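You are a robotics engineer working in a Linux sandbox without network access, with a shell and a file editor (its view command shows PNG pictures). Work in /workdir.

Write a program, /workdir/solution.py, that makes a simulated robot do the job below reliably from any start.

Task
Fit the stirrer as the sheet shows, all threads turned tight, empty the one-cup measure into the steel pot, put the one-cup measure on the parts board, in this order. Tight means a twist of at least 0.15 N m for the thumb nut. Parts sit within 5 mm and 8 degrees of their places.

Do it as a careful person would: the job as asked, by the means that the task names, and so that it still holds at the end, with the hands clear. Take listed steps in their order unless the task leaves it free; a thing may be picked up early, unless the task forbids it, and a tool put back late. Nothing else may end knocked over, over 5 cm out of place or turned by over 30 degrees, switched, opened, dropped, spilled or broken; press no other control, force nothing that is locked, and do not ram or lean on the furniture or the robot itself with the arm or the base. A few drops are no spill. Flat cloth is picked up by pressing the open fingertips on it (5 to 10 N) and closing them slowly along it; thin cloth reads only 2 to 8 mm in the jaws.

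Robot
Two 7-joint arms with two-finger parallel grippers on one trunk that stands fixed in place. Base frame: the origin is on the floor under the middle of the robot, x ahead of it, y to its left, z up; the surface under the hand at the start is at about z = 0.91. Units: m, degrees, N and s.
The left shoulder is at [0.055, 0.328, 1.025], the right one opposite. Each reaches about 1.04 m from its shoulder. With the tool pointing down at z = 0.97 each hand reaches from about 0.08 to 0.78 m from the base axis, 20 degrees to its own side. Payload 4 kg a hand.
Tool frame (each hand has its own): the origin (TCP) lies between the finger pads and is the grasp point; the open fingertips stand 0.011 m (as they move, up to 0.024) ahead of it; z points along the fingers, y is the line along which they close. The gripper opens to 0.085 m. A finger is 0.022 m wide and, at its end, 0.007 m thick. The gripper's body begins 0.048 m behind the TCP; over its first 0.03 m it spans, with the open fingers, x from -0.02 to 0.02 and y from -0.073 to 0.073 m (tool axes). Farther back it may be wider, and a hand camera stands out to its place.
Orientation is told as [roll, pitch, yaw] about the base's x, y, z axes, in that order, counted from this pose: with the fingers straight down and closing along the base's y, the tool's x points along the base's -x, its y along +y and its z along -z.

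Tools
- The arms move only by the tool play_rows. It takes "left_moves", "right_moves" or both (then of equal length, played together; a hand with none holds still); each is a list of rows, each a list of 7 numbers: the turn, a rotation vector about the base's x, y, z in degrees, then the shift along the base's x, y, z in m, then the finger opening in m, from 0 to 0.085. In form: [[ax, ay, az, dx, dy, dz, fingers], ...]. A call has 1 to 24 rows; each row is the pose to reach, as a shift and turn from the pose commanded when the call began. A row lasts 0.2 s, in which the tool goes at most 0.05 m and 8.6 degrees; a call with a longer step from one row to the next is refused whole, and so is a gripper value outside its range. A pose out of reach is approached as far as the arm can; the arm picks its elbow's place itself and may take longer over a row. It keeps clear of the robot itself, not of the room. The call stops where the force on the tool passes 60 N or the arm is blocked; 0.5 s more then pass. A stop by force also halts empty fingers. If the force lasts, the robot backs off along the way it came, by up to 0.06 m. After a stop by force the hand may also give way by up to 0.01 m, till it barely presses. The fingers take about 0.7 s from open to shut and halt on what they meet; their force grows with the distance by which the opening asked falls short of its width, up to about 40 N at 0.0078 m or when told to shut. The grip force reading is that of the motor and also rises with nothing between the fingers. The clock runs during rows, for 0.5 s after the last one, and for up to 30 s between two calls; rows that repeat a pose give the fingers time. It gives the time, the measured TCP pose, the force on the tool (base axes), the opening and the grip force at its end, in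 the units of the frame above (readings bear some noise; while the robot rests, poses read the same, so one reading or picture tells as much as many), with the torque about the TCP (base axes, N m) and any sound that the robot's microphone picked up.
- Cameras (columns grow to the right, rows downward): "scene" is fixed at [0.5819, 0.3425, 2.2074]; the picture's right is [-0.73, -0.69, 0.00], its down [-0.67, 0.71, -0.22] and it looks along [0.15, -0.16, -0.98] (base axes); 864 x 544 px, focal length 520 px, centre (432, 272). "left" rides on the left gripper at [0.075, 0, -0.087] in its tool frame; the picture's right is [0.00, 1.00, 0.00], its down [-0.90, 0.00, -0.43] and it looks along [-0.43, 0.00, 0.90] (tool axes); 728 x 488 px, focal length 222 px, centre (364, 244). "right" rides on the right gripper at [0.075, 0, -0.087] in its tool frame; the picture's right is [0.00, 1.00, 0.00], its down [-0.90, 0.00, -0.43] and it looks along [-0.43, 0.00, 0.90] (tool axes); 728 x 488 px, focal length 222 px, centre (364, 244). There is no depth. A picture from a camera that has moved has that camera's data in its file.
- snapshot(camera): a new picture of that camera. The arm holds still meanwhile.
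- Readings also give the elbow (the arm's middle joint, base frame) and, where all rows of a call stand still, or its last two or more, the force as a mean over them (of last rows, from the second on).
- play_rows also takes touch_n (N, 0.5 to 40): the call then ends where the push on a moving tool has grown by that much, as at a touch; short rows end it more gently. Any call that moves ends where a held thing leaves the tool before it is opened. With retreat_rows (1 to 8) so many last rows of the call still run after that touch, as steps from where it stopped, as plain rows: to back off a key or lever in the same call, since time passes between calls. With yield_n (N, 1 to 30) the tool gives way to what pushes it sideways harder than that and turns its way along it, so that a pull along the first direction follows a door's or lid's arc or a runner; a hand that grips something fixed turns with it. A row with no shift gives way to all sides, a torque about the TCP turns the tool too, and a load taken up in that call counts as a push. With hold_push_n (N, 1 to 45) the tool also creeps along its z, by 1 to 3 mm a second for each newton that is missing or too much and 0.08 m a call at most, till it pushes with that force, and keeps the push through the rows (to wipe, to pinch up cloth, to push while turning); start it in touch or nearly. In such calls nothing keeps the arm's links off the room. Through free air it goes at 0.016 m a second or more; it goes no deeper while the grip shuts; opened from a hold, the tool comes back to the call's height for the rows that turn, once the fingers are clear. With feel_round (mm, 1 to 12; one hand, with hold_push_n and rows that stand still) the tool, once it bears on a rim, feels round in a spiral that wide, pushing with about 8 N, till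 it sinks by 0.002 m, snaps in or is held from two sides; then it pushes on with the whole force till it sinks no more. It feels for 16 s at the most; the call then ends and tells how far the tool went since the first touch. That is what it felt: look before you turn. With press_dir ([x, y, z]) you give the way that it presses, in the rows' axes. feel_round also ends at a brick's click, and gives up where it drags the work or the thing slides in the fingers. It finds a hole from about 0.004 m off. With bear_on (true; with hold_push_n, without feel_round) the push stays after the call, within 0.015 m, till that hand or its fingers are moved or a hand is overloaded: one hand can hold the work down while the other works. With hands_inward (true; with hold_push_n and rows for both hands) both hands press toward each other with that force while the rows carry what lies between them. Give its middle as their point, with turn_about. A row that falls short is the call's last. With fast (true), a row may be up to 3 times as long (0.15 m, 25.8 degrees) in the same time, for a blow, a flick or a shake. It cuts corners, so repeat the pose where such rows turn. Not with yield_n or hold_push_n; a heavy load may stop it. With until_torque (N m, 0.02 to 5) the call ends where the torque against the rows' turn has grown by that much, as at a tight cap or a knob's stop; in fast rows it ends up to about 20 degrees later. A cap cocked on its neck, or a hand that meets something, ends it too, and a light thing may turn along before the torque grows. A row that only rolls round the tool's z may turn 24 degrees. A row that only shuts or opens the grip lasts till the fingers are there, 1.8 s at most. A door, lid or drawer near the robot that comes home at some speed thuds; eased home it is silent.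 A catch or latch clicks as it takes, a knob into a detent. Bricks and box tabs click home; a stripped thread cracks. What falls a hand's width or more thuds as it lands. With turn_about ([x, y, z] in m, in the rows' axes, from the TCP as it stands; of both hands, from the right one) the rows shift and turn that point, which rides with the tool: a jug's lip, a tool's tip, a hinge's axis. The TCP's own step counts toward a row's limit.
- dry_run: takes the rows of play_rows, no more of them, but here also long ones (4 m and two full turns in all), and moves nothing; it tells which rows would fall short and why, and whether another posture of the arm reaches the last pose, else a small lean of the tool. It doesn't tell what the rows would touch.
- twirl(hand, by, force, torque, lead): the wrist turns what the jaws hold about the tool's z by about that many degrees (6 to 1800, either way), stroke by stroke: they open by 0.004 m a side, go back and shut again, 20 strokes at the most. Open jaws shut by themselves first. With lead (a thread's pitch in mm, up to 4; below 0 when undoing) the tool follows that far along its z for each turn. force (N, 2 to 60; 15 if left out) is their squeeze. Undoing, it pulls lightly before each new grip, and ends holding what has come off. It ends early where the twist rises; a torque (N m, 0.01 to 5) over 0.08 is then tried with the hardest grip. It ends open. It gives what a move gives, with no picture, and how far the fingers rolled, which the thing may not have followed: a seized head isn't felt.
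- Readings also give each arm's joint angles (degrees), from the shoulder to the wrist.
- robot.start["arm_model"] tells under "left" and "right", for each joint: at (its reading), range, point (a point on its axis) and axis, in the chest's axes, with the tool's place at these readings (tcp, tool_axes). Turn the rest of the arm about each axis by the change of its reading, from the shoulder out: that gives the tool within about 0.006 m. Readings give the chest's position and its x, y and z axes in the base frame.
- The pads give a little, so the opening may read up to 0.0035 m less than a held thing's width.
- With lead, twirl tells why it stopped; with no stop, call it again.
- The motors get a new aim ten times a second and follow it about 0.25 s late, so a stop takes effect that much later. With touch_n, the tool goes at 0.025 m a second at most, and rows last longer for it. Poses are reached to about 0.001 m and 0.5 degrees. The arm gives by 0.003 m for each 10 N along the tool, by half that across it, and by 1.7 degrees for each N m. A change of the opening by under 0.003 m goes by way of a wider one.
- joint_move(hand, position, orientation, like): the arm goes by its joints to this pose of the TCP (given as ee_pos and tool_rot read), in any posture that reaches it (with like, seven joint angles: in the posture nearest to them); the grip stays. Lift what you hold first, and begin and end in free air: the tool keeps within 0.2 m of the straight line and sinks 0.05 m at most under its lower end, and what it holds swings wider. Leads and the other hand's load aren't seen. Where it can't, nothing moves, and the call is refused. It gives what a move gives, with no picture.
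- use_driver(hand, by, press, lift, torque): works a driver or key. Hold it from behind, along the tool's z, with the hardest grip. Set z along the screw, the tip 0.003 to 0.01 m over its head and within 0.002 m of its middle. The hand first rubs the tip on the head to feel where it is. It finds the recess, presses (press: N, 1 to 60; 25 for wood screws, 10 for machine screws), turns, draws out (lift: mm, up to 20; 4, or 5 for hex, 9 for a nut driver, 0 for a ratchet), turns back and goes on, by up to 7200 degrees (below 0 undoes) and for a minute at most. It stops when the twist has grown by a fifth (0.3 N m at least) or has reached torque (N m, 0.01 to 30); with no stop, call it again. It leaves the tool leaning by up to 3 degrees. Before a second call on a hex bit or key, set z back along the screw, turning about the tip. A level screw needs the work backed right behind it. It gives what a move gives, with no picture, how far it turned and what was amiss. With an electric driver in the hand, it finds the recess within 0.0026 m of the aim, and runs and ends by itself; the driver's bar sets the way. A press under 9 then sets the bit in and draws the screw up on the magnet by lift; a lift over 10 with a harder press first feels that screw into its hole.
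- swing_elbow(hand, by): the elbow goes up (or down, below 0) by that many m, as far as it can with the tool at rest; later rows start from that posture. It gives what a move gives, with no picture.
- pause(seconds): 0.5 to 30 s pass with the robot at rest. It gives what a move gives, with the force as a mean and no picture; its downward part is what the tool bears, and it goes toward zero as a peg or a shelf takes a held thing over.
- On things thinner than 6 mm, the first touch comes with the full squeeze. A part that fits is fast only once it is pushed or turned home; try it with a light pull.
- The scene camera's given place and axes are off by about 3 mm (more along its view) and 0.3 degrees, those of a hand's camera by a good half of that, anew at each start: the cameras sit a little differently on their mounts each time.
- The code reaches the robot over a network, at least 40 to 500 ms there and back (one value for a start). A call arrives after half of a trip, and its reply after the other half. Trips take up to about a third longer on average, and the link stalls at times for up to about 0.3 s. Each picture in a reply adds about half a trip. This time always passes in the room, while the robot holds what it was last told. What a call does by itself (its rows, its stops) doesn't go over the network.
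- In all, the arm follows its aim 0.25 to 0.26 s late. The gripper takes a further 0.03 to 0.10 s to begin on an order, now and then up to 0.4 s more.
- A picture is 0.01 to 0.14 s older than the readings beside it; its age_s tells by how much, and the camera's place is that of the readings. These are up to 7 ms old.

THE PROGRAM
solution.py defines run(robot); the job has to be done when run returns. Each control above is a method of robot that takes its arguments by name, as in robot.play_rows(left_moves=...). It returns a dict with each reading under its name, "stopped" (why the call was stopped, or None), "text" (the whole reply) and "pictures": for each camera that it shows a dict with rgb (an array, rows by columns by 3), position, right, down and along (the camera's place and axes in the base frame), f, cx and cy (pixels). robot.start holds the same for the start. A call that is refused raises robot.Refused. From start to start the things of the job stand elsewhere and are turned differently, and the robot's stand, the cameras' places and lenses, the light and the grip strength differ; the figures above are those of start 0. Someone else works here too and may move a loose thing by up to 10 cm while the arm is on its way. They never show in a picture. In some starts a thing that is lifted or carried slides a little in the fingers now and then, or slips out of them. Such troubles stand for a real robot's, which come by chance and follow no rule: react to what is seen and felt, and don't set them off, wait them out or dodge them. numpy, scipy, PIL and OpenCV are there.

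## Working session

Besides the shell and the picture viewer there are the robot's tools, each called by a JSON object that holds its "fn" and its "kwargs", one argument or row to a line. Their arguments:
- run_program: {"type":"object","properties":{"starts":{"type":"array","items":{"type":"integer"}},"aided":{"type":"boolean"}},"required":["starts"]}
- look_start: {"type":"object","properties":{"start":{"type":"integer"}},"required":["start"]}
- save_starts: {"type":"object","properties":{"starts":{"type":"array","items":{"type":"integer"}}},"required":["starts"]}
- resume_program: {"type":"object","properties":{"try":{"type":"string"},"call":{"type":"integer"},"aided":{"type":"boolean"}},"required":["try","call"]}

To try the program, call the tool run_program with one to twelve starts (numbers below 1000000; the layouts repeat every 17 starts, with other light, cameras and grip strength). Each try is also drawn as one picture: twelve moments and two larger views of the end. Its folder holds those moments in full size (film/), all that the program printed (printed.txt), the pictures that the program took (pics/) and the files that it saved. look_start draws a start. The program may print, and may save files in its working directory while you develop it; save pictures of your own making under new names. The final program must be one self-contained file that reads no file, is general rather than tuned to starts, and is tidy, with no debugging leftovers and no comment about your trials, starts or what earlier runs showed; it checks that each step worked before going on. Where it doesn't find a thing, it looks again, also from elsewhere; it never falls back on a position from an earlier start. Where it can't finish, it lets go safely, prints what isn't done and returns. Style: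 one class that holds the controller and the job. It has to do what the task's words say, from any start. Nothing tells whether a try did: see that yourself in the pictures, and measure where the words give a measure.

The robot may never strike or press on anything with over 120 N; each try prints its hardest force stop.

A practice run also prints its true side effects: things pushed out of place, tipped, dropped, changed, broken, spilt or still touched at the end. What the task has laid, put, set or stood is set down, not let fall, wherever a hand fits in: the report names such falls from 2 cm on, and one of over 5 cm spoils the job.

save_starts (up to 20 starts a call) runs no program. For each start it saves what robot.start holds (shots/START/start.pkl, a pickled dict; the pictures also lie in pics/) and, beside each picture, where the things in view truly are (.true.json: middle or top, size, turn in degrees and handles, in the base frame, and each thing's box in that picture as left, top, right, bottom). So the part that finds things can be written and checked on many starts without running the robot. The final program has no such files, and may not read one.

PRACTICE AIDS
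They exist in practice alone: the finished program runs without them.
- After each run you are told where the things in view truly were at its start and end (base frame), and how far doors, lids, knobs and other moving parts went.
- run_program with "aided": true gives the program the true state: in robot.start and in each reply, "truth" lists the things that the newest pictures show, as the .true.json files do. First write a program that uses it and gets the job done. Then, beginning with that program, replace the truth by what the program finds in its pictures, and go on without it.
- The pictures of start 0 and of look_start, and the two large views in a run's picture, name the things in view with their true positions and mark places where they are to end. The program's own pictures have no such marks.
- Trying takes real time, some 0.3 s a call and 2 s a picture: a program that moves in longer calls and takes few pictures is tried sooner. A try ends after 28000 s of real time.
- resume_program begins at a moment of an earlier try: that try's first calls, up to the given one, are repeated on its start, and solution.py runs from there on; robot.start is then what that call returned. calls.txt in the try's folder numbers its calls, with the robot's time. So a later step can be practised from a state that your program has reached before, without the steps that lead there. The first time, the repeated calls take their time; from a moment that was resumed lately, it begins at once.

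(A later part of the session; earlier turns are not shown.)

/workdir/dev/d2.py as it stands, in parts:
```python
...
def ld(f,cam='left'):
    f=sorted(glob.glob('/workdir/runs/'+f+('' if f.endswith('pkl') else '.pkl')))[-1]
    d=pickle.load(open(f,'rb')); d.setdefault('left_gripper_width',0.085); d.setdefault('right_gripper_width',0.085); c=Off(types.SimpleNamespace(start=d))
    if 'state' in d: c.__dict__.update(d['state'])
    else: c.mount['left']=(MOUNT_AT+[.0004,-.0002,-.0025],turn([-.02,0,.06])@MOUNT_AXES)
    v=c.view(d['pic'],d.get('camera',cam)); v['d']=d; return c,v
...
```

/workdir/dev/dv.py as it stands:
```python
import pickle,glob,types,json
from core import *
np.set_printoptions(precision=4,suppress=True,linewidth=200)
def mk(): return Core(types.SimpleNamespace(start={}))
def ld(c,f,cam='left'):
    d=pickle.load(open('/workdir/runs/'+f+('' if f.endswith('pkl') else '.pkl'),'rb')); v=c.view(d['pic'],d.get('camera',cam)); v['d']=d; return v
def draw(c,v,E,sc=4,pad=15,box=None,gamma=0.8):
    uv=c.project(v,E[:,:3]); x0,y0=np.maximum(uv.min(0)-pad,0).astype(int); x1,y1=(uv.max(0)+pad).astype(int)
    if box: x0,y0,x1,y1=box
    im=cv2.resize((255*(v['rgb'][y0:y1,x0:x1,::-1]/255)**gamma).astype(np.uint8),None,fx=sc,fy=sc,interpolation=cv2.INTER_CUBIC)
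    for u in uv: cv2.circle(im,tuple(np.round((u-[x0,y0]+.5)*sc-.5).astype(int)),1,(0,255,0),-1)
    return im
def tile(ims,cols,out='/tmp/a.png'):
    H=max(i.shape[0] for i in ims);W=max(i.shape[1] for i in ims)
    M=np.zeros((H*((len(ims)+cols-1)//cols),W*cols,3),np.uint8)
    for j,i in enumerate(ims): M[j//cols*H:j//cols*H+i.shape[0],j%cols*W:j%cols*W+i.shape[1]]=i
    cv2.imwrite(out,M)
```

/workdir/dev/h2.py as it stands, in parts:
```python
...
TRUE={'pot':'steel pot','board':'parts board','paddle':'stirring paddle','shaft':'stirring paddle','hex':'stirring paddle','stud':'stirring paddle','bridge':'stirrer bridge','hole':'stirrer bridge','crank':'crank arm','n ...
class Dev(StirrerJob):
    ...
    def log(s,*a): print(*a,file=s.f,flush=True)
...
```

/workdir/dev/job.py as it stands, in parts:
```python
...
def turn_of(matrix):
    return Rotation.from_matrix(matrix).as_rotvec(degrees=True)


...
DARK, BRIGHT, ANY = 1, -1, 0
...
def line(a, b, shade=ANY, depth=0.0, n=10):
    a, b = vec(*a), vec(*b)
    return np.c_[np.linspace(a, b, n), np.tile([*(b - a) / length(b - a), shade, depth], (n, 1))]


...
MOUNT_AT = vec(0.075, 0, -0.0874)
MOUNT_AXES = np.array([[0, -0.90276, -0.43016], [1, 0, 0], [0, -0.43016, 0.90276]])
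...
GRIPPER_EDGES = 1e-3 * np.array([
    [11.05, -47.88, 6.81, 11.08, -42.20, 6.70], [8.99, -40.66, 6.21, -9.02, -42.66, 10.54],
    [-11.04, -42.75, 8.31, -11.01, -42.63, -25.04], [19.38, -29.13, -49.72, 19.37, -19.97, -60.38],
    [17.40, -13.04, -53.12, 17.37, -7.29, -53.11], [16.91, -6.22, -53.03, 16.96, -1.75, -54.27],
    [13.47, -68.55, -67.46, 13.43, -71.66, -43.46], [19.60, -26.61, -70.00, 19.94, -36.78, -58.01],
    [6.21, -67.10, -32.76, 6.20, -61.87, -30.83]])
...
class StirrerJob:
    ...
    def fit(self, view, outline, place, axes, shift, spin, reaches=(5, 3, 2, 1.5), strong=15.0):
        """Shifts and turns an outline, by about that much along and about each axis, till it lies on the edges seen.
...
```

```bash
cd /workdir/dev; sed -n 860,1400p job.py; cat h2.py; cat mk2.sh; cat ed.py; cat lg.sh
```

```text
            place, angle = self.grasp("cup", seen, lambda angle: azimuth + wrap(angle - azimuth, 180), 0)
            steps = np.linspace(0, twist, int(abs(twist) / 5) + 2)[1:]
            self.follow([self.holding_at(place, angle + a) for a in steps])
            self.let_go(0.07)
            seen = place, angle + twist
        raise RuntimeError("the cup's handle cannot be reached")

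    def pouring(self, roll):
        """The tool's pose that has the cup's lip just over the open half of the pot."""
        _, offset, turned = self.held
        side = 90 + wrap(self.handle + 90, 180)
        level = np.clip(np.degrees(np.arccos(-turned[2, 2])), 50, 80)
        tool = lean(side - 81, np.interp(roll, [0, 90, 160], [level, max(level, 72), 85])) @ yaw(roll)
        axis = tool @ turned[:, 2]
        low = -UP - 0.15 * max(1 - roll / 60, 0) * heading(side)
        low -= axis * (axis @ low)
        lip = at_height(self.pot + 0.072 * heading(side), RIM + np.interp(roll, [0, 50, 75], [0.08, 0.044, 0.024]))
        return lip - CUP_RADIUS * low / length(low) - tool @ offset, tool

    def graininess(self, view):
        """How much fine contrast the inside of the held cup shows."""
        _, offset, turned = self.held
        inside = self.grid(-0.018 * UP + vec(-0.006, 0, 0), 16, 0.001) @ (view["tool"] @ turned).T + view["tcp"] + view["tool"] @ offset
        light = np.log(self.sample(view, inside)[0].mean(2) + 10)
        return float(np.median(abs(light - cv2.GaussianBlur(light, None, 2.5))))

    def empty_cup(self):
        self.take_cup()
        self.hover(lambda: (self.pouring(0)[0] + 0.04 * UP, self.pouring(0)[1]), RIM + 0.12, None, (3, 3, 3), CUP_SAGS)
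        self.move(self.pouring(0))
        self.follow([self.pouring(roll) for roll in np.r_[np.arange(5, 60, 5), np.arange(60, 146, 2), [145] * 4]])
        self.follow([self.pouring(roll) for roll in np.linspace(145, 0, 23)[1:]])
        self.rise(0.02)
        view = self.look()
        self.measure_held(view, sags=CUP_SAGS)
        self.note("grain", np.zeros(3), np.eye(3), 100 * self.graininess(view), 0)

    def put_cup(self):
        place = self.cup = self.on_board(0.05, BOARD_TOP + CUP_HEIGHT)
        angle = bearing(place - self.board[0]) + 25
        self.take_cup()
        self.travel(*self.holding_at(place + 0.03 * UP, angle), RIM + 0.1)
        self.measure_held(self.look(), sags=CUP_SAGS)
        self.move(self.holding_at(place + 0.012 * UP, angle))
        if not self.lower(0.03):
            raise RuntimeError("the cup does not stand on the board")
        self.let_go(0.1)
        if not self.find("cup", self.look(), place, 0.02):
            raise RuntimeError("the cup is not to be seen on the board")

    # ---------------------------------------------------------------- the job

    def attempt(self, step):
        """Does a step, backing off and beginning it again where it goes wrong. Tells whether it got done."""
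        for _ in range(4):
            try:
                step()
                return True
            except (RuntimeError, self.robot.Refused) as trouble:
                print(f"Trouble: {trouble}.")
                self.back_off()
        return False

    def back_off(self):
        with suppress(RuntimeError, self.robot.Refused):
            if not self.held:
                self.fingers(min(max(self.now["left_gripper_width"] + 0.015, 0.036), OPEN))
            self.rise(0.04)

    def run(self):
        steps = [(self.prepare, "find the pot and the parts board"), (self.fit_paddle, "stand the paddle in the pot"),
                 (self.fit_bridge, "lay the bridge over the shaft"), (self.fit_crank, "put the crank on"),
                 (self.start_nut, "start the thumb nut"),
                 (self.tighten_nut, "tighten the nut"), (self.align_stirrer, "centre the stirrer"),
                 (self.fit_thermometer, "put the thermometer in"), (self.empty_cup, "empty the measure into the pot"),
                 (self.put_cup, "put the measure on the parts board")]
        while steps and self.attempt(steps[0][0]):
            steps.pop(0)
        if self.held:
            self.attempt(self.put_back)
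        print("Not done: " + "; ".join(words for _, words in steps) + "." if steps else "Done.")


def run(robot):
    StirrerJob(robot).run()


import pickle, json, traceback
np.set_printoptions(precision=4,suppress=True,linewidth=250)
TRUE={'pot':'steel pot','board':'parts board','paddle':'stirring paddle','shaft':'stirring paddle','hex':'stirring paddle','stud':'stirring paddle','bridge':'stirrer bridge','hole':'stirrer bridge','crank':'crank arm','nut':'thumb nut','thermometer':'milk thermometer','stem':'milk thermometer','cup':'one-cup measure','handle':'steel pot'}
class Dev(StirrerJob):
    def __init__(s,robot):
        s.f=open('log.txt','w'); s.n=0; s.T={}; s.k=0
        super().__init__(robot); s.upd(robot.start)
    def upd(s,o):
        for t in o.get('truth',[]):
            if 'centre' in t: s.T[t['name']]=dict(t,n=s.n)
    def log(s,*a): print(*a,file=s.f,flush=True)
    def state(s): return {k:v for k,v in s.__dict__.items() if k not in('robot','now','f','T','lastpic')}
    def call(s,name,**k):
        if s.now['t']>s.LIMIT: raise KeyError('dev time limit')
        o=super().call(name,**k); s.n+=1; s.upd(o)
        h='right' if ('right_moves' in k and 'left_moves' not in k) or k.get('hand')=='right' else 'left'
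        if name=='pause': pass
        elif name not in('snapshot','dry_run'):
            extra=[l for l in o['text'].split('\n') if not l.startswith(('left_','right_','chest','t:','left joints','right joints'))]
            p,R=s.pose(h); import inspect
            who='<'.join(f.function for f in inspect.stack()[2:6] if f.function not in('run','<module>','attempt','wrapped','_run_code','run_path','_run_module_code'))
            s.log(' #%d'%s.n,who,h[0] if h=='right' else '','t%.0f'%o['t'],p,'az%.1f tl%.1f'%(azimuth_of(R),np.degrees(np.arccos(-R[2,2]))),'F',o[h+'_ft_force'],'T',o[h+'_wrist_torque'][2],'w',o[h+'_gripper_width'],*[e.replace("(left hand): ","").replace("the force on the tool changed by as much as was asked; the commanded pose now lies on the row's line, as far along as the tool got","TOUCH").replace("the torque grew by the amount asked; the commanded pose is now the measured one","TORQUE")[:260] for e in extra])
        else: s.lastpic=o
        return o
    def look(s,camera='left'):
        v=super().look(camera); o=s.lastpic; s.k+=1; name='p%03d'%s.n
        d={k:x for k,x in {**s.now,**o}.items() if k!='pictures'}; d['pic']=o['pictures'][camera]; d['camera']=camera; d['state']=s.state()
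        pickle.dump(d,open(name+'.pkl','wb')); s.log(' #%d'%s.n,'PIC',camera); return v
    CHEAT=False
    def find(s,name,view,around,reach,*a,**k):
        r=super().find(name,view,around,reach,*a,**k)
        if r is None and s.CHEAT and TRUE[name] in s.T and reach!=0.008:
            t=s.T[TRUE[name]]; y=t['yaw']; c=vec(*t['centre'])+{'pot':-.0945,'cup':-.0435,'crank':.0227}.get(name,0)*heading(y)
            s.log('!! MISSED',name); print('MISSED',name,s.n); return at_height(c,around[2]),y
        return r
    SPY=False; LIMIT=1100
    def spy(s,tag):
        if not s.T: return 0
        s.call('snapshot',camera='left'); n,c,p=[s.T[k]['yaw'] for k in('thumb nut','crank arm','stirring paddle')]
        s.log('   SPY',tag,'nut-paddle %d crank-paddle %d paddle %d'%(wrap(n-p),wrap(c-p,60),p)); return wrap(c-p,60)
    def run_nut_down(s):
        s.spy('before run down'); super().run_nut_down(); s.spy('seated')

    def true(s,name):
        t=s.T.get(TRUE.get(name))
        if not t: return ''
        c=vec(*t['centre']); y=t['yaw']; f,top=t['foot_top_z']
        c=c+{'pot':-.0945,'handle':-.0945,'cup':-.0435,'crank':.0227,'hole':.08}.get(name,0)*heading(y)
        return 'TRUE %s y%.0f tl%d z%.3f-%.3f%s'%(c[:2].round(4),y,t['tilt'],f,top,'' if t['n']==s.n else ' (old)')
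    def note(s,name,place,axes,score,share):
        s.log('   >',name,place,'y%.1f tl%.1f'%(bearing(axes[:,0]),np.degrees(np.arccos(np.clip(axes[2,2],-1,1)))),'sc%.2f sh%.2f'%(score,share),s.true(name.split()[-1]))
for _n in 'prepare fit_paddle fit_bridge fit_crank start_nut tighten_nut align_stirrer fit_thermometer empty_cup put_cup'.split():
    def _w(n):
        def wrapped(s,*a):
            if a: return getattr(StirrerJob,n)(s,*a)
            s.log('==',n,'from call',s.n); pickle.dump(s.state(),open('state_%s_%d.pkl'%(n,s.n),'wb'))
            try: return getattr(StirrerJob,n)(s)
            except Exception as e:
                s.log('!!',n,repr(e)); raise
            finally: s.log('   truth:',*['\n      '+k+' '+s.true(k) for k in('pot','paddle','bridge','crank','nut','thermometer','cup') if s.T and n in('tighten_nut','align_stirrer','put_cup')])
        return wrapped
    setattr(Dev,_n,_w(_n))
STEPS='prepare fit_paddle fit_bridge fit_crank start_nut tighten_nut align_stirrer fit_thermometer empty_cup put_cup'.split()
RESUME=None
def run(robot):
    s=Dev(robot)
    try:
        if RESUME is None: s.run()
        else:
            s.__dict__.update(pickle.loads(RESUME[1]))
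            for n in STEPS[STEPS.index(RESUME[0]):]:
                if not s.attempt(getattr(s,n)) or n==RESUME[2]: break
    except (RuntimeError,KeyError) as e:
        print('FAILED',repr(e))
#!/bin/bash
cat /workdir/dev/job.py /workdir/dev/h2.py $1 > /workdir/solution.py
import sys
class Ed:
    def __init__(s,f='job.py'): s.f='/workdir/dev/'+f; s.s=open(s.f).read()
    def __call__(s,a,b,n=1):
        assert s.s.count(a)>=1,('missing',a)
        if n==1: assert s.s.count(a)==1,(s.s.count(a),a)
        s.s=s.s.replace(a,b)
    def method(s,name,new):
        import re
        m=re.search(r'(    @staticmethod\n)?    def %s\(.*?(?=\n    def |\n    @staticmethod|\n    # ------|\n\ndef )'%name,s.s,re.S); assert m,name
        s.s=s.s[:m.start()]+new.strip('\n')+'\n'+s.s[m.end():] if new else s.s[:m.start()]+s.s[m.end()+1:]
    def __enter__(s): return s
    def __exit__(s,t,*a):
        if t is None: open(s.f,'w').write(s.s); import ast; ast.parse(s.s)
#!/bin/bash
# lg.sh run from-regex to-regex : compact log
sed -n "/$2/,/${3:-ZZZZ}/p" /workdir/runs/$1/log.txt | grep -v ' PIC ' | grep -v '^ #[0-9]* move<travel' | sed 's/<[a-z_<]* / /; s/  */ /g; s/\[ /[/g; s/ tl0.0//; s/ tl0 / /' | cut -c1-${4:-170}
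```

```bash
cd /workdir; ls runs | tail -20; ls runs/035_start122 | head -50; cat dev/d2.py; cat dev/v.py
```

```text
032_start109
033_start109
034_start0
034_start103
034_start106
034_start110
034_start117
034_start118
035_start117
035_start118
035_start120
035_start122
035_start124
035_start125
035_start128
035_start129
035_start130
035_start131
035_start132
035_start133
calls.txt
film
film.png
log.txt
p004.pkl
p005.pkl
p007.pkl
p009.pkl
p011.pkl
p013.pkl
p015.pkl
p018.pkl
p024.pkl
p032.pkl
p034.pkl
p036.pkl
p039.pkl
p045.pkl
p054.pkl
p056.pkl
p058.pkl
p061.pkl
p067.pkl
p122.pkl
p180.pkl
p247.pkl
p285.pkl
p287.pkl
p289.pkl
p291.pkl
p294.pkl
p300.pkl
p362.pkl
p417.pkl
p477.pkl
pics
printed.txt
solution.py
state_fit_bridge_30.pkl
state_fit_crank_120.pkl
state_fit_crank_178.pkl
state_fit_crank_245.pkl
state_fit_crank_52.pkl
state_fit_paddle_11.pkl
state_prepare_0.pkl
state_start_nut_283.pkl
state_start_nut_360.pkl
state_start_nut_415.pkl
state_start_nut_475.pkl
import pickle,glob,types,json,time
from job import *
from dv import tile
np.set_printoptions(precision=4,suppress=True,linewidth=200)
class Off(StirrerJob):
    def note(s,name,place,axes,score,share): print('   >',name,place,'y%.1f tl%.1f'%(bearing(axes[:,0]),np.degrees(np.arccos(np.clip(axes[2,2],-1,1)))),'sc%.2f sh%.2f'%(score,share))
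def ld(f,cam='left'):
    f=sorted(glob.glob('/workdir/runs/'+f+('' if f.endswith('pkl') else '.pkl')))[-1]
    d=pickle.load(open(f,'rb')); d.setdefault('left_gripper_width',0.085); d.setdefault('right_gripper_width',0.085); c=Off(types.SimpleNamespace(start=d))
    if 'state' in d: c.__dict__.update(d['state'])
    else: c.mount['left']=(MOUNT_AT+[.0004,-.0002,-.0025],turn([-.02,0,.06])@MOUNT_AXES)
    v=c.view(d['pic'],d.get('camera',cam)); v['d']=d; return c,v
def draw(c,v,E,sc=4,pad=15,box=None,gamma=0.8):
    uv=c.project(v,E[:,:3]); x0,y0=np.maximum(uv.min(0)-pad,0).astype(int); x1,y1=(uv.max(0)+pad).astype(int)
    if box: x0,y0,x1,y1=box
    im=cv2.resize((255*(v['rgb'][y0:y1,x0:x1,::-1]/255)**gamma).astype(np.uint8),None,fx=sc,fy=sc,interpolation=cv2.INTER_CUBIC)
    for u in uv: cv2.circle(im,tuple(np.round((u-[x0,y0]+.5)*sc-.5).astype(int)),1,(0,255,0),-1)
    return im
import glob,sys,pickle,numpy as np,cv2
# usage: v.py out scale cols  file[:x0,y0,x1,y1] ...
out,sc,cols=sys.argv[1],float(sys.argv[2]),int(sys.argv[3]); ims=[]
for a in sys.argv[4:]:
    f,*c=a.split(':'); f=sorted(glob.glob(f))[-1]
    im=pickle.load(open(f,'rb'))['pic']['rgb'][:,:,::-1] if f.endswith('pkl') else cv2.imread(f)
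    if c:
        x0,y0,x1,y1=map(int,c[0].split(',')); im=im[y0:y1,x0:x1]
        if len(c)>1: im=im[::-1,::-1]
    im=cv2.resize(np.ascontiguousarray(im),None,fx=sc,fy=sc,interpolation=cv2.INTER_CUBIC if sc>1 else cv2.INTER_AREA)
    cv2.putText(im,f.split('/')[-1][:-4],(3,12),0,0.45,(0,0,255),1); ims.append(im)
H=max(i.shape[0] for i in ims);W=max(i.shape[1] for i in ims)
M=np.zeros((H*((len(ims)+cols-1)//cols),W*cols,3),np.uint8)
for j,i in enumerate(ims): M[j//cols*H:j//cols*H+i.shape[0],j%cols*W:j%cols*W+i.shape[1]]=i
cv2.imwrite(out,M)
```

View /workdir/start0/pics/000_scene.png

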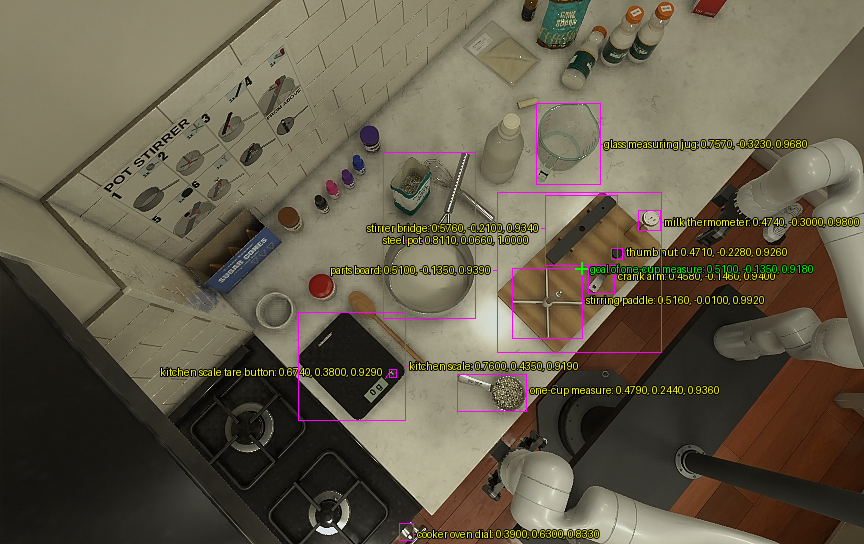

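```bash
cd /workdir/dev; R=/workdir/runs; python3 v.py /tmp/a.png 0.7 3 $R/035_start122/p004.pkl $R/035_start122/p005.pkl $R/035_start122/p007.pkl $R/035_start122/p009.pkl $R/035_start122/p011.pkl $R/035_start122/p013.pkl; head -30 $R/035_start122/log.txt | cut -c1-200
```

```text
== prepare from call 0
 #1   t1 [0.3726 0.3349 1.1996] az-180.0 tl0.1 F [0.9, 0.4, -0.5] T 0.0 w 0.0852
 #2 prepare r t13 [ 0.4201 -0.6395  1.18  ] az-15.1 tl45.0 F [0.5, -0.3, -0.6] T -0.01 w 0.0853
 #3 prepare  t23 [0.5005 0.2001 1.2196] az-5.1 tl29.9 F [-0.1, -0.3, 0.4] T 0.0 w 0.0852
 #4 PIC left
 #5 PIC right
 #6 move<travel<spot<seek  t25 [0.5499 0.1998 1.2201] az-4.8 tl30.0 F [0.4, 0.2, -0.1] T 0.0 w 0.0852
 #7 PIC left
   > pot [0.7687 0.1498 1.0509] y0.0 tl0.0 sc0.85 sh0.92 TRUE [0.7696 0.1509] y-64 tl0 z0.928-1.072
 #8 move<prepare  t28 [0.767  0.1502 1.1991] az-14.3 tl40.1 F [0.2, 0.0, -0.3] T 0.02 w 0.0852
 #9 PIC left
   > pot [0.7678 0.1513 1.0509] y0.0 tl0.0 sc0.00 sh0.76 TRUE [0.7696 0.1509] y-64 tl0 z0.928-1.072
   > handle [0.7678 0.1513 1.0509] y-63.2 tl0.0 sc0.68 sh0.00 TRUE [0.7696 0.1509] y-64 tl0 z0.928-1.072
   > handle [0.7678 0.1513 1.0509] y-62.7 tl0.0 sc0.68 sh0.00 TRUE [0.7696 0.1509] y-64 tl0 z0.928-1.072
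 #10 move<travel<spot<seek  t33 [ 0.382  -0.0998  1.2209] az-17.3 tl30.1 F [0.7, -1.2, 0.2] T 0.0 w 0.0852
 #11 PIC left
   > board [ 0.516  -0.1478  0.918 ] y91.5 tl0.0 sc0.88 sh0.90 TRUE [ 0.516 -0.148] y-88 tl0 z0.910-0.968
   truth:
== fit_paddle from call 11
 #12 move<travel<spot<seek  t38 [ 0.4152 -0.1469  1.2198] az-17.7 tl29.9 F [-0.2, 0.3, 0.0] T 0.01 w 0.0852
 #13 PIC left
   > paddle [ 0.5133 -0.0198  0.918 ] y46.5 tl0.0 sc0.84 sh0.75 TRUE [ 0.512 -0.023] y-43 tl0 z0.918-1.066
 #14 move<travel<grasp<pick  t43 [ 0.5137 -0.0209  1.0804] az5.3 tl40.0 F [-1.0, 0.6, -0.1] T 0.0 w 0.0852
 #15 PIC left
   > paddle [ 0.5103 -0.0226  0.918 ] y46.5 tl0.0 sc0.92 sh1.00 TRUE [ 0.512 -0.023] y-43 tl0 z0.918-1.066
 #16 move<grasp<pick<fit_paddle  t45 [ 0.5086 -0.0236  1.0593] az5.3 tl39.9 F [0.5, 1.0, -0.6] T 0.01 w 0.0505
 #17 lower<grasp<pick<fit_paddle  t47 [ 0.5105 -0.0233  1.0197] az5.2 tl39.9 F [0.0, 0.1, -0.2] T -0.01 w 0.0505
 #18 PIC left
   > paddle [ 0.5106 -0.0228  0.918 ] y46.6 tl0.0 sc0.88 sh1.00 TRUE [ 0.512 -0.023] y-43 tl0 z0.918-1.066
 #19 move<grasp<pick<fit_paddle  t49 [ 0.51   -0.0223  1.0208] az5.3 tl39.9 F [-0.1, 0.1, -0.4] T 0.02 w 0.0505
```

View /tmp/a.png

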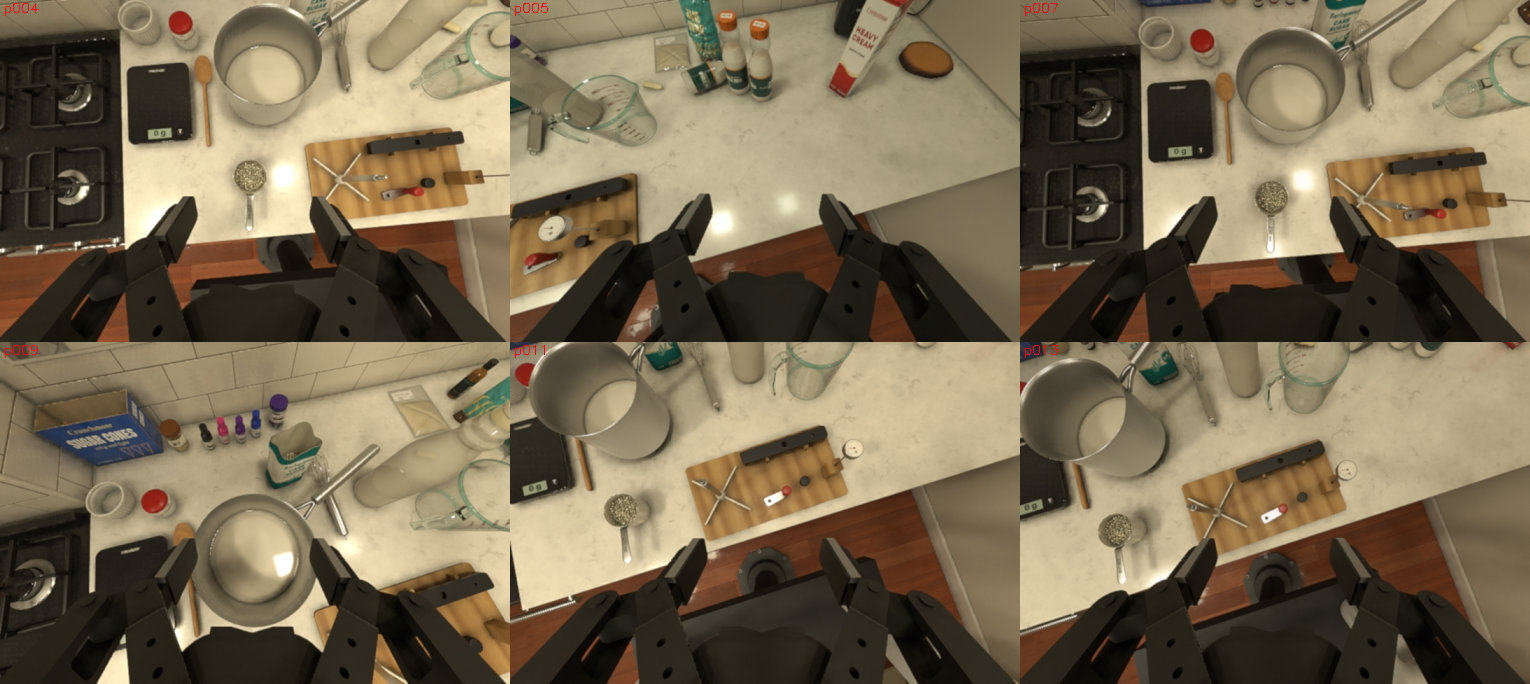

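```bash
cd /workdir/dev; cat > t5.py <<'E'
from d2 import *
import sys
def cal(c,view):
    half = np.concatenate([line(e[:3] - MOUNT_AT, e[3:] - MOUNT_AT, BRIGHT) for e in GRIPPER_EDGES])
    view=dict(view); view.update(at=np.zeros(3), axes=MOUNT_AXES, free=np.ones_like(view["free"]))
    outline = np.r_[half, half * [1, -1, 1, -1, 1, -1, 1, 1]]
    out=[]
    for s in [np.zeros(3)]+[k*0.003*e for e in np.eye(3) for k in (1,-1)]:
        p,a,sh=c.fit(view, outline, s, np.eye(3), 0.002, 0.15, (12, 8, 4, 2, 1.5), 25.0)
        out.append((sh,p,a))
    first=out[0][0]
    sh,p,a=max(out,key=lambda o:o[0])
    p,a,sh=c.fit(view, outline, p, np.eye(3), 0.002, 0.15, (4, 2, 1.5), 25.0)
    return first,sh,-a.T@p*1e3,turn_of(a.T)
for r in sorted(glob.glob('/workdir/runs/03[45]_*')):
    r=r.split('/')[-1]
    for p in ('p004','p009','p005'):
        c,v=ld(r+'/'+p); t=time.time(); f,sh,d,a=cal(c,v)
        print(r,p,'first %.2f best %.2f'%(f,sh),d.round(2),a.round(2),'%.1fs'%(time.time()-t))
E
python3 t5.py
```

```text
034_start0 p004 first 0.87 best 0.87 [ 0.26 -0.24 -2.38] [-0.06 -0.01  0.05] 0.1s
034_start0 p009 first 0.89 best 0.89 [ 0.31 -0.19 -2.42] [-0.04  0.    0.08] 0.1s
034_start0 p005 first 0.89 best 0.89 [-0.18  0.11  1.16] [-0.08  0.15  0.07] 0.1s
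034_start103 p004 first 0.71 best 0.71 [-0.64 -0.45 -0.4 ] [ 0.11  0.01 -0.03] 0.1s
034_start103 p009 first 0.92 best 0.92 [-0.6  -0.52 -0.33] [ 0.15 -0.05 -0.08] 0.1s
034_start103 p005 first 0.91 best 0.91 [-0.97 -0.93  0.2 ] [-0.07  0.15  0.08] 0.1s
034_start106 p004 first 0.89 best 0.89 [ 3.32  1.27 -2.88] [ 0.1   0.06 -0.06] 0.1s
034_start106 p009 first 0.91 best 0.91 [ 3.26  1.09 -2.93] [ 0.1   0.1  -0.15] 0.1s
034_start106 p005 first 0.99 best 0.99 [ 1.65 -0.74 -2.39] [0.12 0.07 0.04] 0.1s
034_start110 p004 first 0.64 best 0.65 [0.12 1.2  0.63] [0.09 0.03 0.08] 0.1s
034_start110 p009 first 0.81 best 0.81 [0.02 0.66 0.78] [ 0.02  0.03 -0.17] 0.1s
034_start110 p005 first 0.98 best 0.98 [ 0.97 -0.02 -3.37] [-0.   -0.17  0.14] 0.1s
034_start117 p004 first 0.85 best 0.85 [ 1.85  0.62 -3.54] [-0.09 -0.07  0.12] 0.1s
034_start117 p009 first 0.91 best 0.91 [ 1.88  0.64 -3.55] [-0.11 -0.08  0.15] 0.1s
034_start117 p005 first 0.78 best 0.76 [-0.12  0.41  2.23] [0.05 0.04 0.07] 0.1s
034_start118 p004 first 0.66 best 0.66 [0.96 0.78 0.22] [ 0.12  0.2  -0.15] 0.1s
034_start118 p009 first 0.93 best 0.93 [0.71 0.68 0.03] [ 0.13  0.34 -0.22] 0.1s
034_start118 p005 first 0.95 best 0.95 [ 0.37  0.15 -0.29] [0.05 0.25 0.01] 0.1s
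035_start117 p004 first 0.85 best 0.85 [ 1.85  0.61 -3.54] [-0.09 -0.08  0.12] 0.1s
035_start117 p009 first 0.89 best 0.89 [ 1.91  0.63 -3.55] [-0.12 -0.09  0.15] 0.1s
035_start117 p005 first 0.76 best 0.74 [-0.11  0.42  2.24] [0.05 0.03 0.08] 0.1s
035_start118 p004 first 0.67 best 0.67 [0.97 0.76 0.24] [ 0.12  0.19 -0.16] 0.1s
035_start118 p009 first 0.91 best 0.91 [0.72 0.66 0.03] [ 0.12  0.34 -0.23] 0.1s
035_start118 p005 first 0.96 best 0.96 [ 0.36  0.15 -0.29] [0.05 0.24 0.01] 0.1s
035_start120 p004 first 0.70 best 0.70 [-0.43  0.66  1.19] [-0.14  0.12  0.06] 0.1s
035_start120 p009 first 0.94 best 0.94 [-0.7   0.56  0.96] [-0.11  0.27 -0.04] 0.1s
035_start120 p005 first 0.98 best 0.98 [-0.56 -0.49  0.59] [ 0.16  0.02 -0.14] 0.1s
035_start122 p004 first 0.25 best 0.62 [-1.99  1.05  4.22] [0.03 0.22 0.02] 0.1s
035_start122 p009 first 0.78 best 0.77 [-2.09  0.63  3.99] [-0.05  0.29 -0.15] 0.1s
035_start122 p005 first 0.97 best 0.97 [-0.04 -0.46 -0.96] [0.17 0.   0.01] 0.1s
035_start124 p004 first 0.77 best 0.77 [-0.57 -0.69 -1.13] [ 0.05  0.11 -0.05] 0.1s
035_start124 p009 first 0.88 best 0.88 [-0.45 -0.85 -0.94] [ 0.03 -0.02 -0.12] 0.1s
035_start124 p005 first 0.99 best 0.99 [-0.9   0.2  -0.99] [-0.04 -0.06  0.01] 0.1s
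035_start125 p004 first 0.61 best 0.61 [-0.33 -1.28  0.85] [-0.01  0.07  0.01] 0.1s
035_start125 p009 first 0.89 best 0.89 [-0.38 -1.26  0.77] [ 0.08  0.11 -0.01] 0.1s
035_start125 p005 first 0.98 best 0.98 [-0.6  -1.75 -0.54] [ 0.08 -0.08 -0.08] 0.1s
035_start128 p004 first 0.81 best 0.82 [-0.43 -0.56 -1.7 ] [-0.1  -0.08  0.01] 0.1s
035_start128 p009 first 0.88 best 0.88 [-0.35 -0.6  -1.65] [-0.1  -0.14  0.01] 0.1s
035_start128 p005 first 0.98 best 0.98 [ 0.92  0.24 -1.37] [-0.07  0.26 -0.02] 0.1s
035_start129 p004 first 0.64 best 0.66 [-0.61 -0.98  1.98] [-0.22  0.02 -0.08] 0.1s
035_start129 p009 first 0.89 best 0.89 [-0.94 -0.93  1.63] [-0.1   0.21 -0.16] 0.1s
035_start129 p005 first 0.97 best 0.97 [-1.23  1.2   1.34] [0.12 0.19 0.1 ] 0.1s
035_start130 p004 first 0.72 best 0.72 [-2.46 -0.52  1.17] [-0.02  0.18 -0.01] 0.1s
035_start130 p009 first 0.93 best 0.93 [-2.54 -0.63  1.17] [-0.01  0.21 -0.07] 0.1s
035_start130 p005 first 0.98 best 0.98 [-1.35  0.03 -0.15] [0.09 0.14 0.09] 0.1s
035_start131 p004 first 0.74 best 0.74 [-0.49 -0.19 -0.42] [-0.09  0.09 -0.04] 0.1s
035_start131 p009 first 0.88 best 0.88 [-0.55 -0.26 -0.42] [-0.08  0.11 -0.08] 0.1s
035_start131 p005 first 0.98 best 0.98 [ 0.13  0.02 -0.1 ] [ 0.06 -0.    0.02] 0.1s
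035_start132 p004 first 0.62 best 0.67 [ 0.56 -1.35  0.76] [-0.06  0.23  0.  ] 0.1s
035_start132 p009 first 0.87 best 0.87 [ 0.3  -1.38  0.61] [ 0.02  0.28 -0.11] 0.1s
035_start132 p005 first 0.98 best 0.98 [-3.   -1.1   1.68] [-0.07  0.    0.18] 0.1s
035_start133 p004 first 0.74 best 0.74 [-3.63 -2.05  2.39] [ 0.   -0.11  0.15] 0.1s
035_start133 p009 first 0.85 best 0.85 [-3.7  -1.95  2.17] [-0.01  0.05  0.2 ] 0.1s
035_start133 p005 first 0.97 best 0.97 [-2.31 -0.41  2.87] [ 0.04  0.09 -0.09] 0.1s
```

```bash
cd /workdir/runs; cat ../dev/x1.py; python3 - <<'E'
import glob,re,numpy as np
for f in sorted(glob.glob('/workdir/runs/0*/log.txt')):
    last={}; held=set()
    for l in open(f):
        m=re.match(r'\s+> (\w+) \[.*TRUE \[\s*([-\d.]+)\s+([-\d.]+)\s*\] y(-?\d+) tl(\d+) z([\d.]+)',l)
        if m and '(old)' not in l:
            n=m[1]; p=np.array([float(m[2]),float(m[3])]); y=int(m[4]); z=float(m[6])
            if n in('pot','paddle','bridge','crank','nut','thermometer','cup','board'):
                if n in last and np.linalg.norm(p-last[n][0])>0.008 and abs(z-last[n][2])<0.01:
                    print(f.split('/')[-2],n,last[n][0],'->',p,'d%.3f'%np.linalg.norm(p-last[n][0]),last[n][1],'->',y,z)
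                last[n]=(p,y,z)
E
```

```text
_t=Dev.tighten_nut
def tighten_nut(s):
    _t(s); s.spy('tight')
    s.align_stirrer(2.5); s.spy('aligned')
    a=s.find_stirrer(); knob=at_height(s.shaft+CRANK_ARM*heading(a),CRANK_TOP)
    place,tool=s.grip_pose('crank',knob,a,lean(a+90,s.tilt_for(knob+0.06*UP,a+90)))
    s.opening['left']=0.036
    s.move((place+0.04*UP,tool),(place,tool)); s.close_on('crank')
    P=s.turned(10,1.5); s.follow(P+P[-1:]); s.fingers(0.036); s.rise(0.04)
    if s.spy('nudged')<-7:
        s.find_stirrer()
        push=s.grip_nut(s.outward(s.shaft),NUT_TOP+0.003)
        P=s.turned(8,2.0); s.follow([s.pose()]*6+P+P[-1:],hold_push_n=push,press_dir=DOWNWARD); s.release_nut(); s.rise(0.05); s.spy('eased')
Dev.tighten_nut=tighten_nut
032_start104 crank [0.814  0.1054] -> [0.841  0.1086] d0.027 -95 -> -64 1.063
034_start0 crank [0.7216 0.1454] -> [0.7525 0.105 ] d0.051 -171 -> -112 1.063
034_start0 crank [0.7525 0.105 ] -> [0.7926 0.1044] d0.040 -112 -> -65 1.063
034_start118 crank [ 0.5062 -0.1175] -> [ 0.5326 -0.1157] d0.026 -82 -> -91 0.915
035_start117 crank [0.842  0.1076] -> [0.8483 0.1146] d0.009 -64 -> -54 1.063
035_start117 crank [0.8477 0.1142] -> [0.842  0.1076] d0.009 -56 -> -64 1.063
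035_start117 crank [0.842  0.1076] -> [0.8483 0.1146] d0.009 -64 -> -54 1.063
035_start117 crank [0.8497 0.1149] -> [0.841  0.1086] d0.011 -53 -> -64 1.063
035_start117 cup [0.5822 0.2773] -> [ 0.5654 -0.1114] d0.389 -134 -> 118 0.918
035_start118 crank [0.8416 0.2094] -> [0.8473 0.2156] d0.008 -65 -> -54 1.063
035_start118 crank [0.85   0.2161] -> [0.8396 0.2084] d0.013 -52 -> -65 1.063
035_start118 cup [0.5824 0.3908] -> [ 0.5551 -0.0351] d0.427 -129 -> 116 0.918
035_start120 crank [0.7916 0.2084] -> [0.7987 0.2122] d0.008 -65 -> -56 1.063
035_start120 crank [0.8003 0.2136] -> [0.7906 0.2094] d0.011 -54 -> -65 1.063
035_start120 cup [0.454  0.3255] -> [ 0.524 -0.015] d0.348 90 -> 113 0.918
035_start124 crank [ 4.307e-01 -2.000e-04] -> [ 0.497  -0.0344] d0.075 -78 -> -64 0.918
035_start124 cup [0.4981 0.3893] -> [0.4778 0.0863] d0.304 -132 -> 120 0.918
035_start125 crank [ 0.4283 -0.1313] -> [ 0.5071 -0.0667] d0.102 -79 -> -37 0.918
035_start125 cup [0.4158 0.2215] -> [ 0.4737 -0.0488] d0.276 91 -> 117 0.918
035_start128 crank [0.7416 0.2094] -> [0.749  0.2134] d0.008 -65 -> -55 1.063
035_start128 crank [0.7493 0.2146] -> [0.741  0.2086] d0.010 -54 -> -64 1.063
035_start128 cup [0.5078 0.3543] -> [0.4697 0.0012] d0.355 -128 -> 117 0.918
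035_start129 crank [0.7287 0.1518] -> [0.7402 0.1573] d0.013 -78 -> -66 1.063
035_start129 crank [0.7402 0.1573] -> [0.7467 0.1622] d0.008 -66 -> -56 1.063
035_start129 cup [0.3952 0.2895] -> [ 0.4611 -0.0541] d0.350 89 -> 116 0.918
035_start130 crank [0.7963 0.2656] -> [0.7896 0.2564] d0.011 -54 -> -65 1.063
035_start130 cup [0.5403 0.3967] -> [0.5274 0.0856] d0.311 112 -> 118 0.918
035_start131 crank [0.7426 0.1584] -> [0.749  0.1634] d0.008 -65 -> -55 1.063
035_start131 crank [0.7493 0.1626] -> [0.742  0.1586] d0.008 -54 -> -64 1.063
035_start132 crank [0.7392 0.2083] -> [0.7467 0.2162] d0.011 -66 -> -56 1.063
035_start132 crank [0.7463 0.2166] -> [0.74   0.2086] d0.010 -54 -> -64 1.063
035_start132 cup [0.4992 0.2865] -> [ 0.4584 -0.0174] d0.307 89 -> 115 0.918
```

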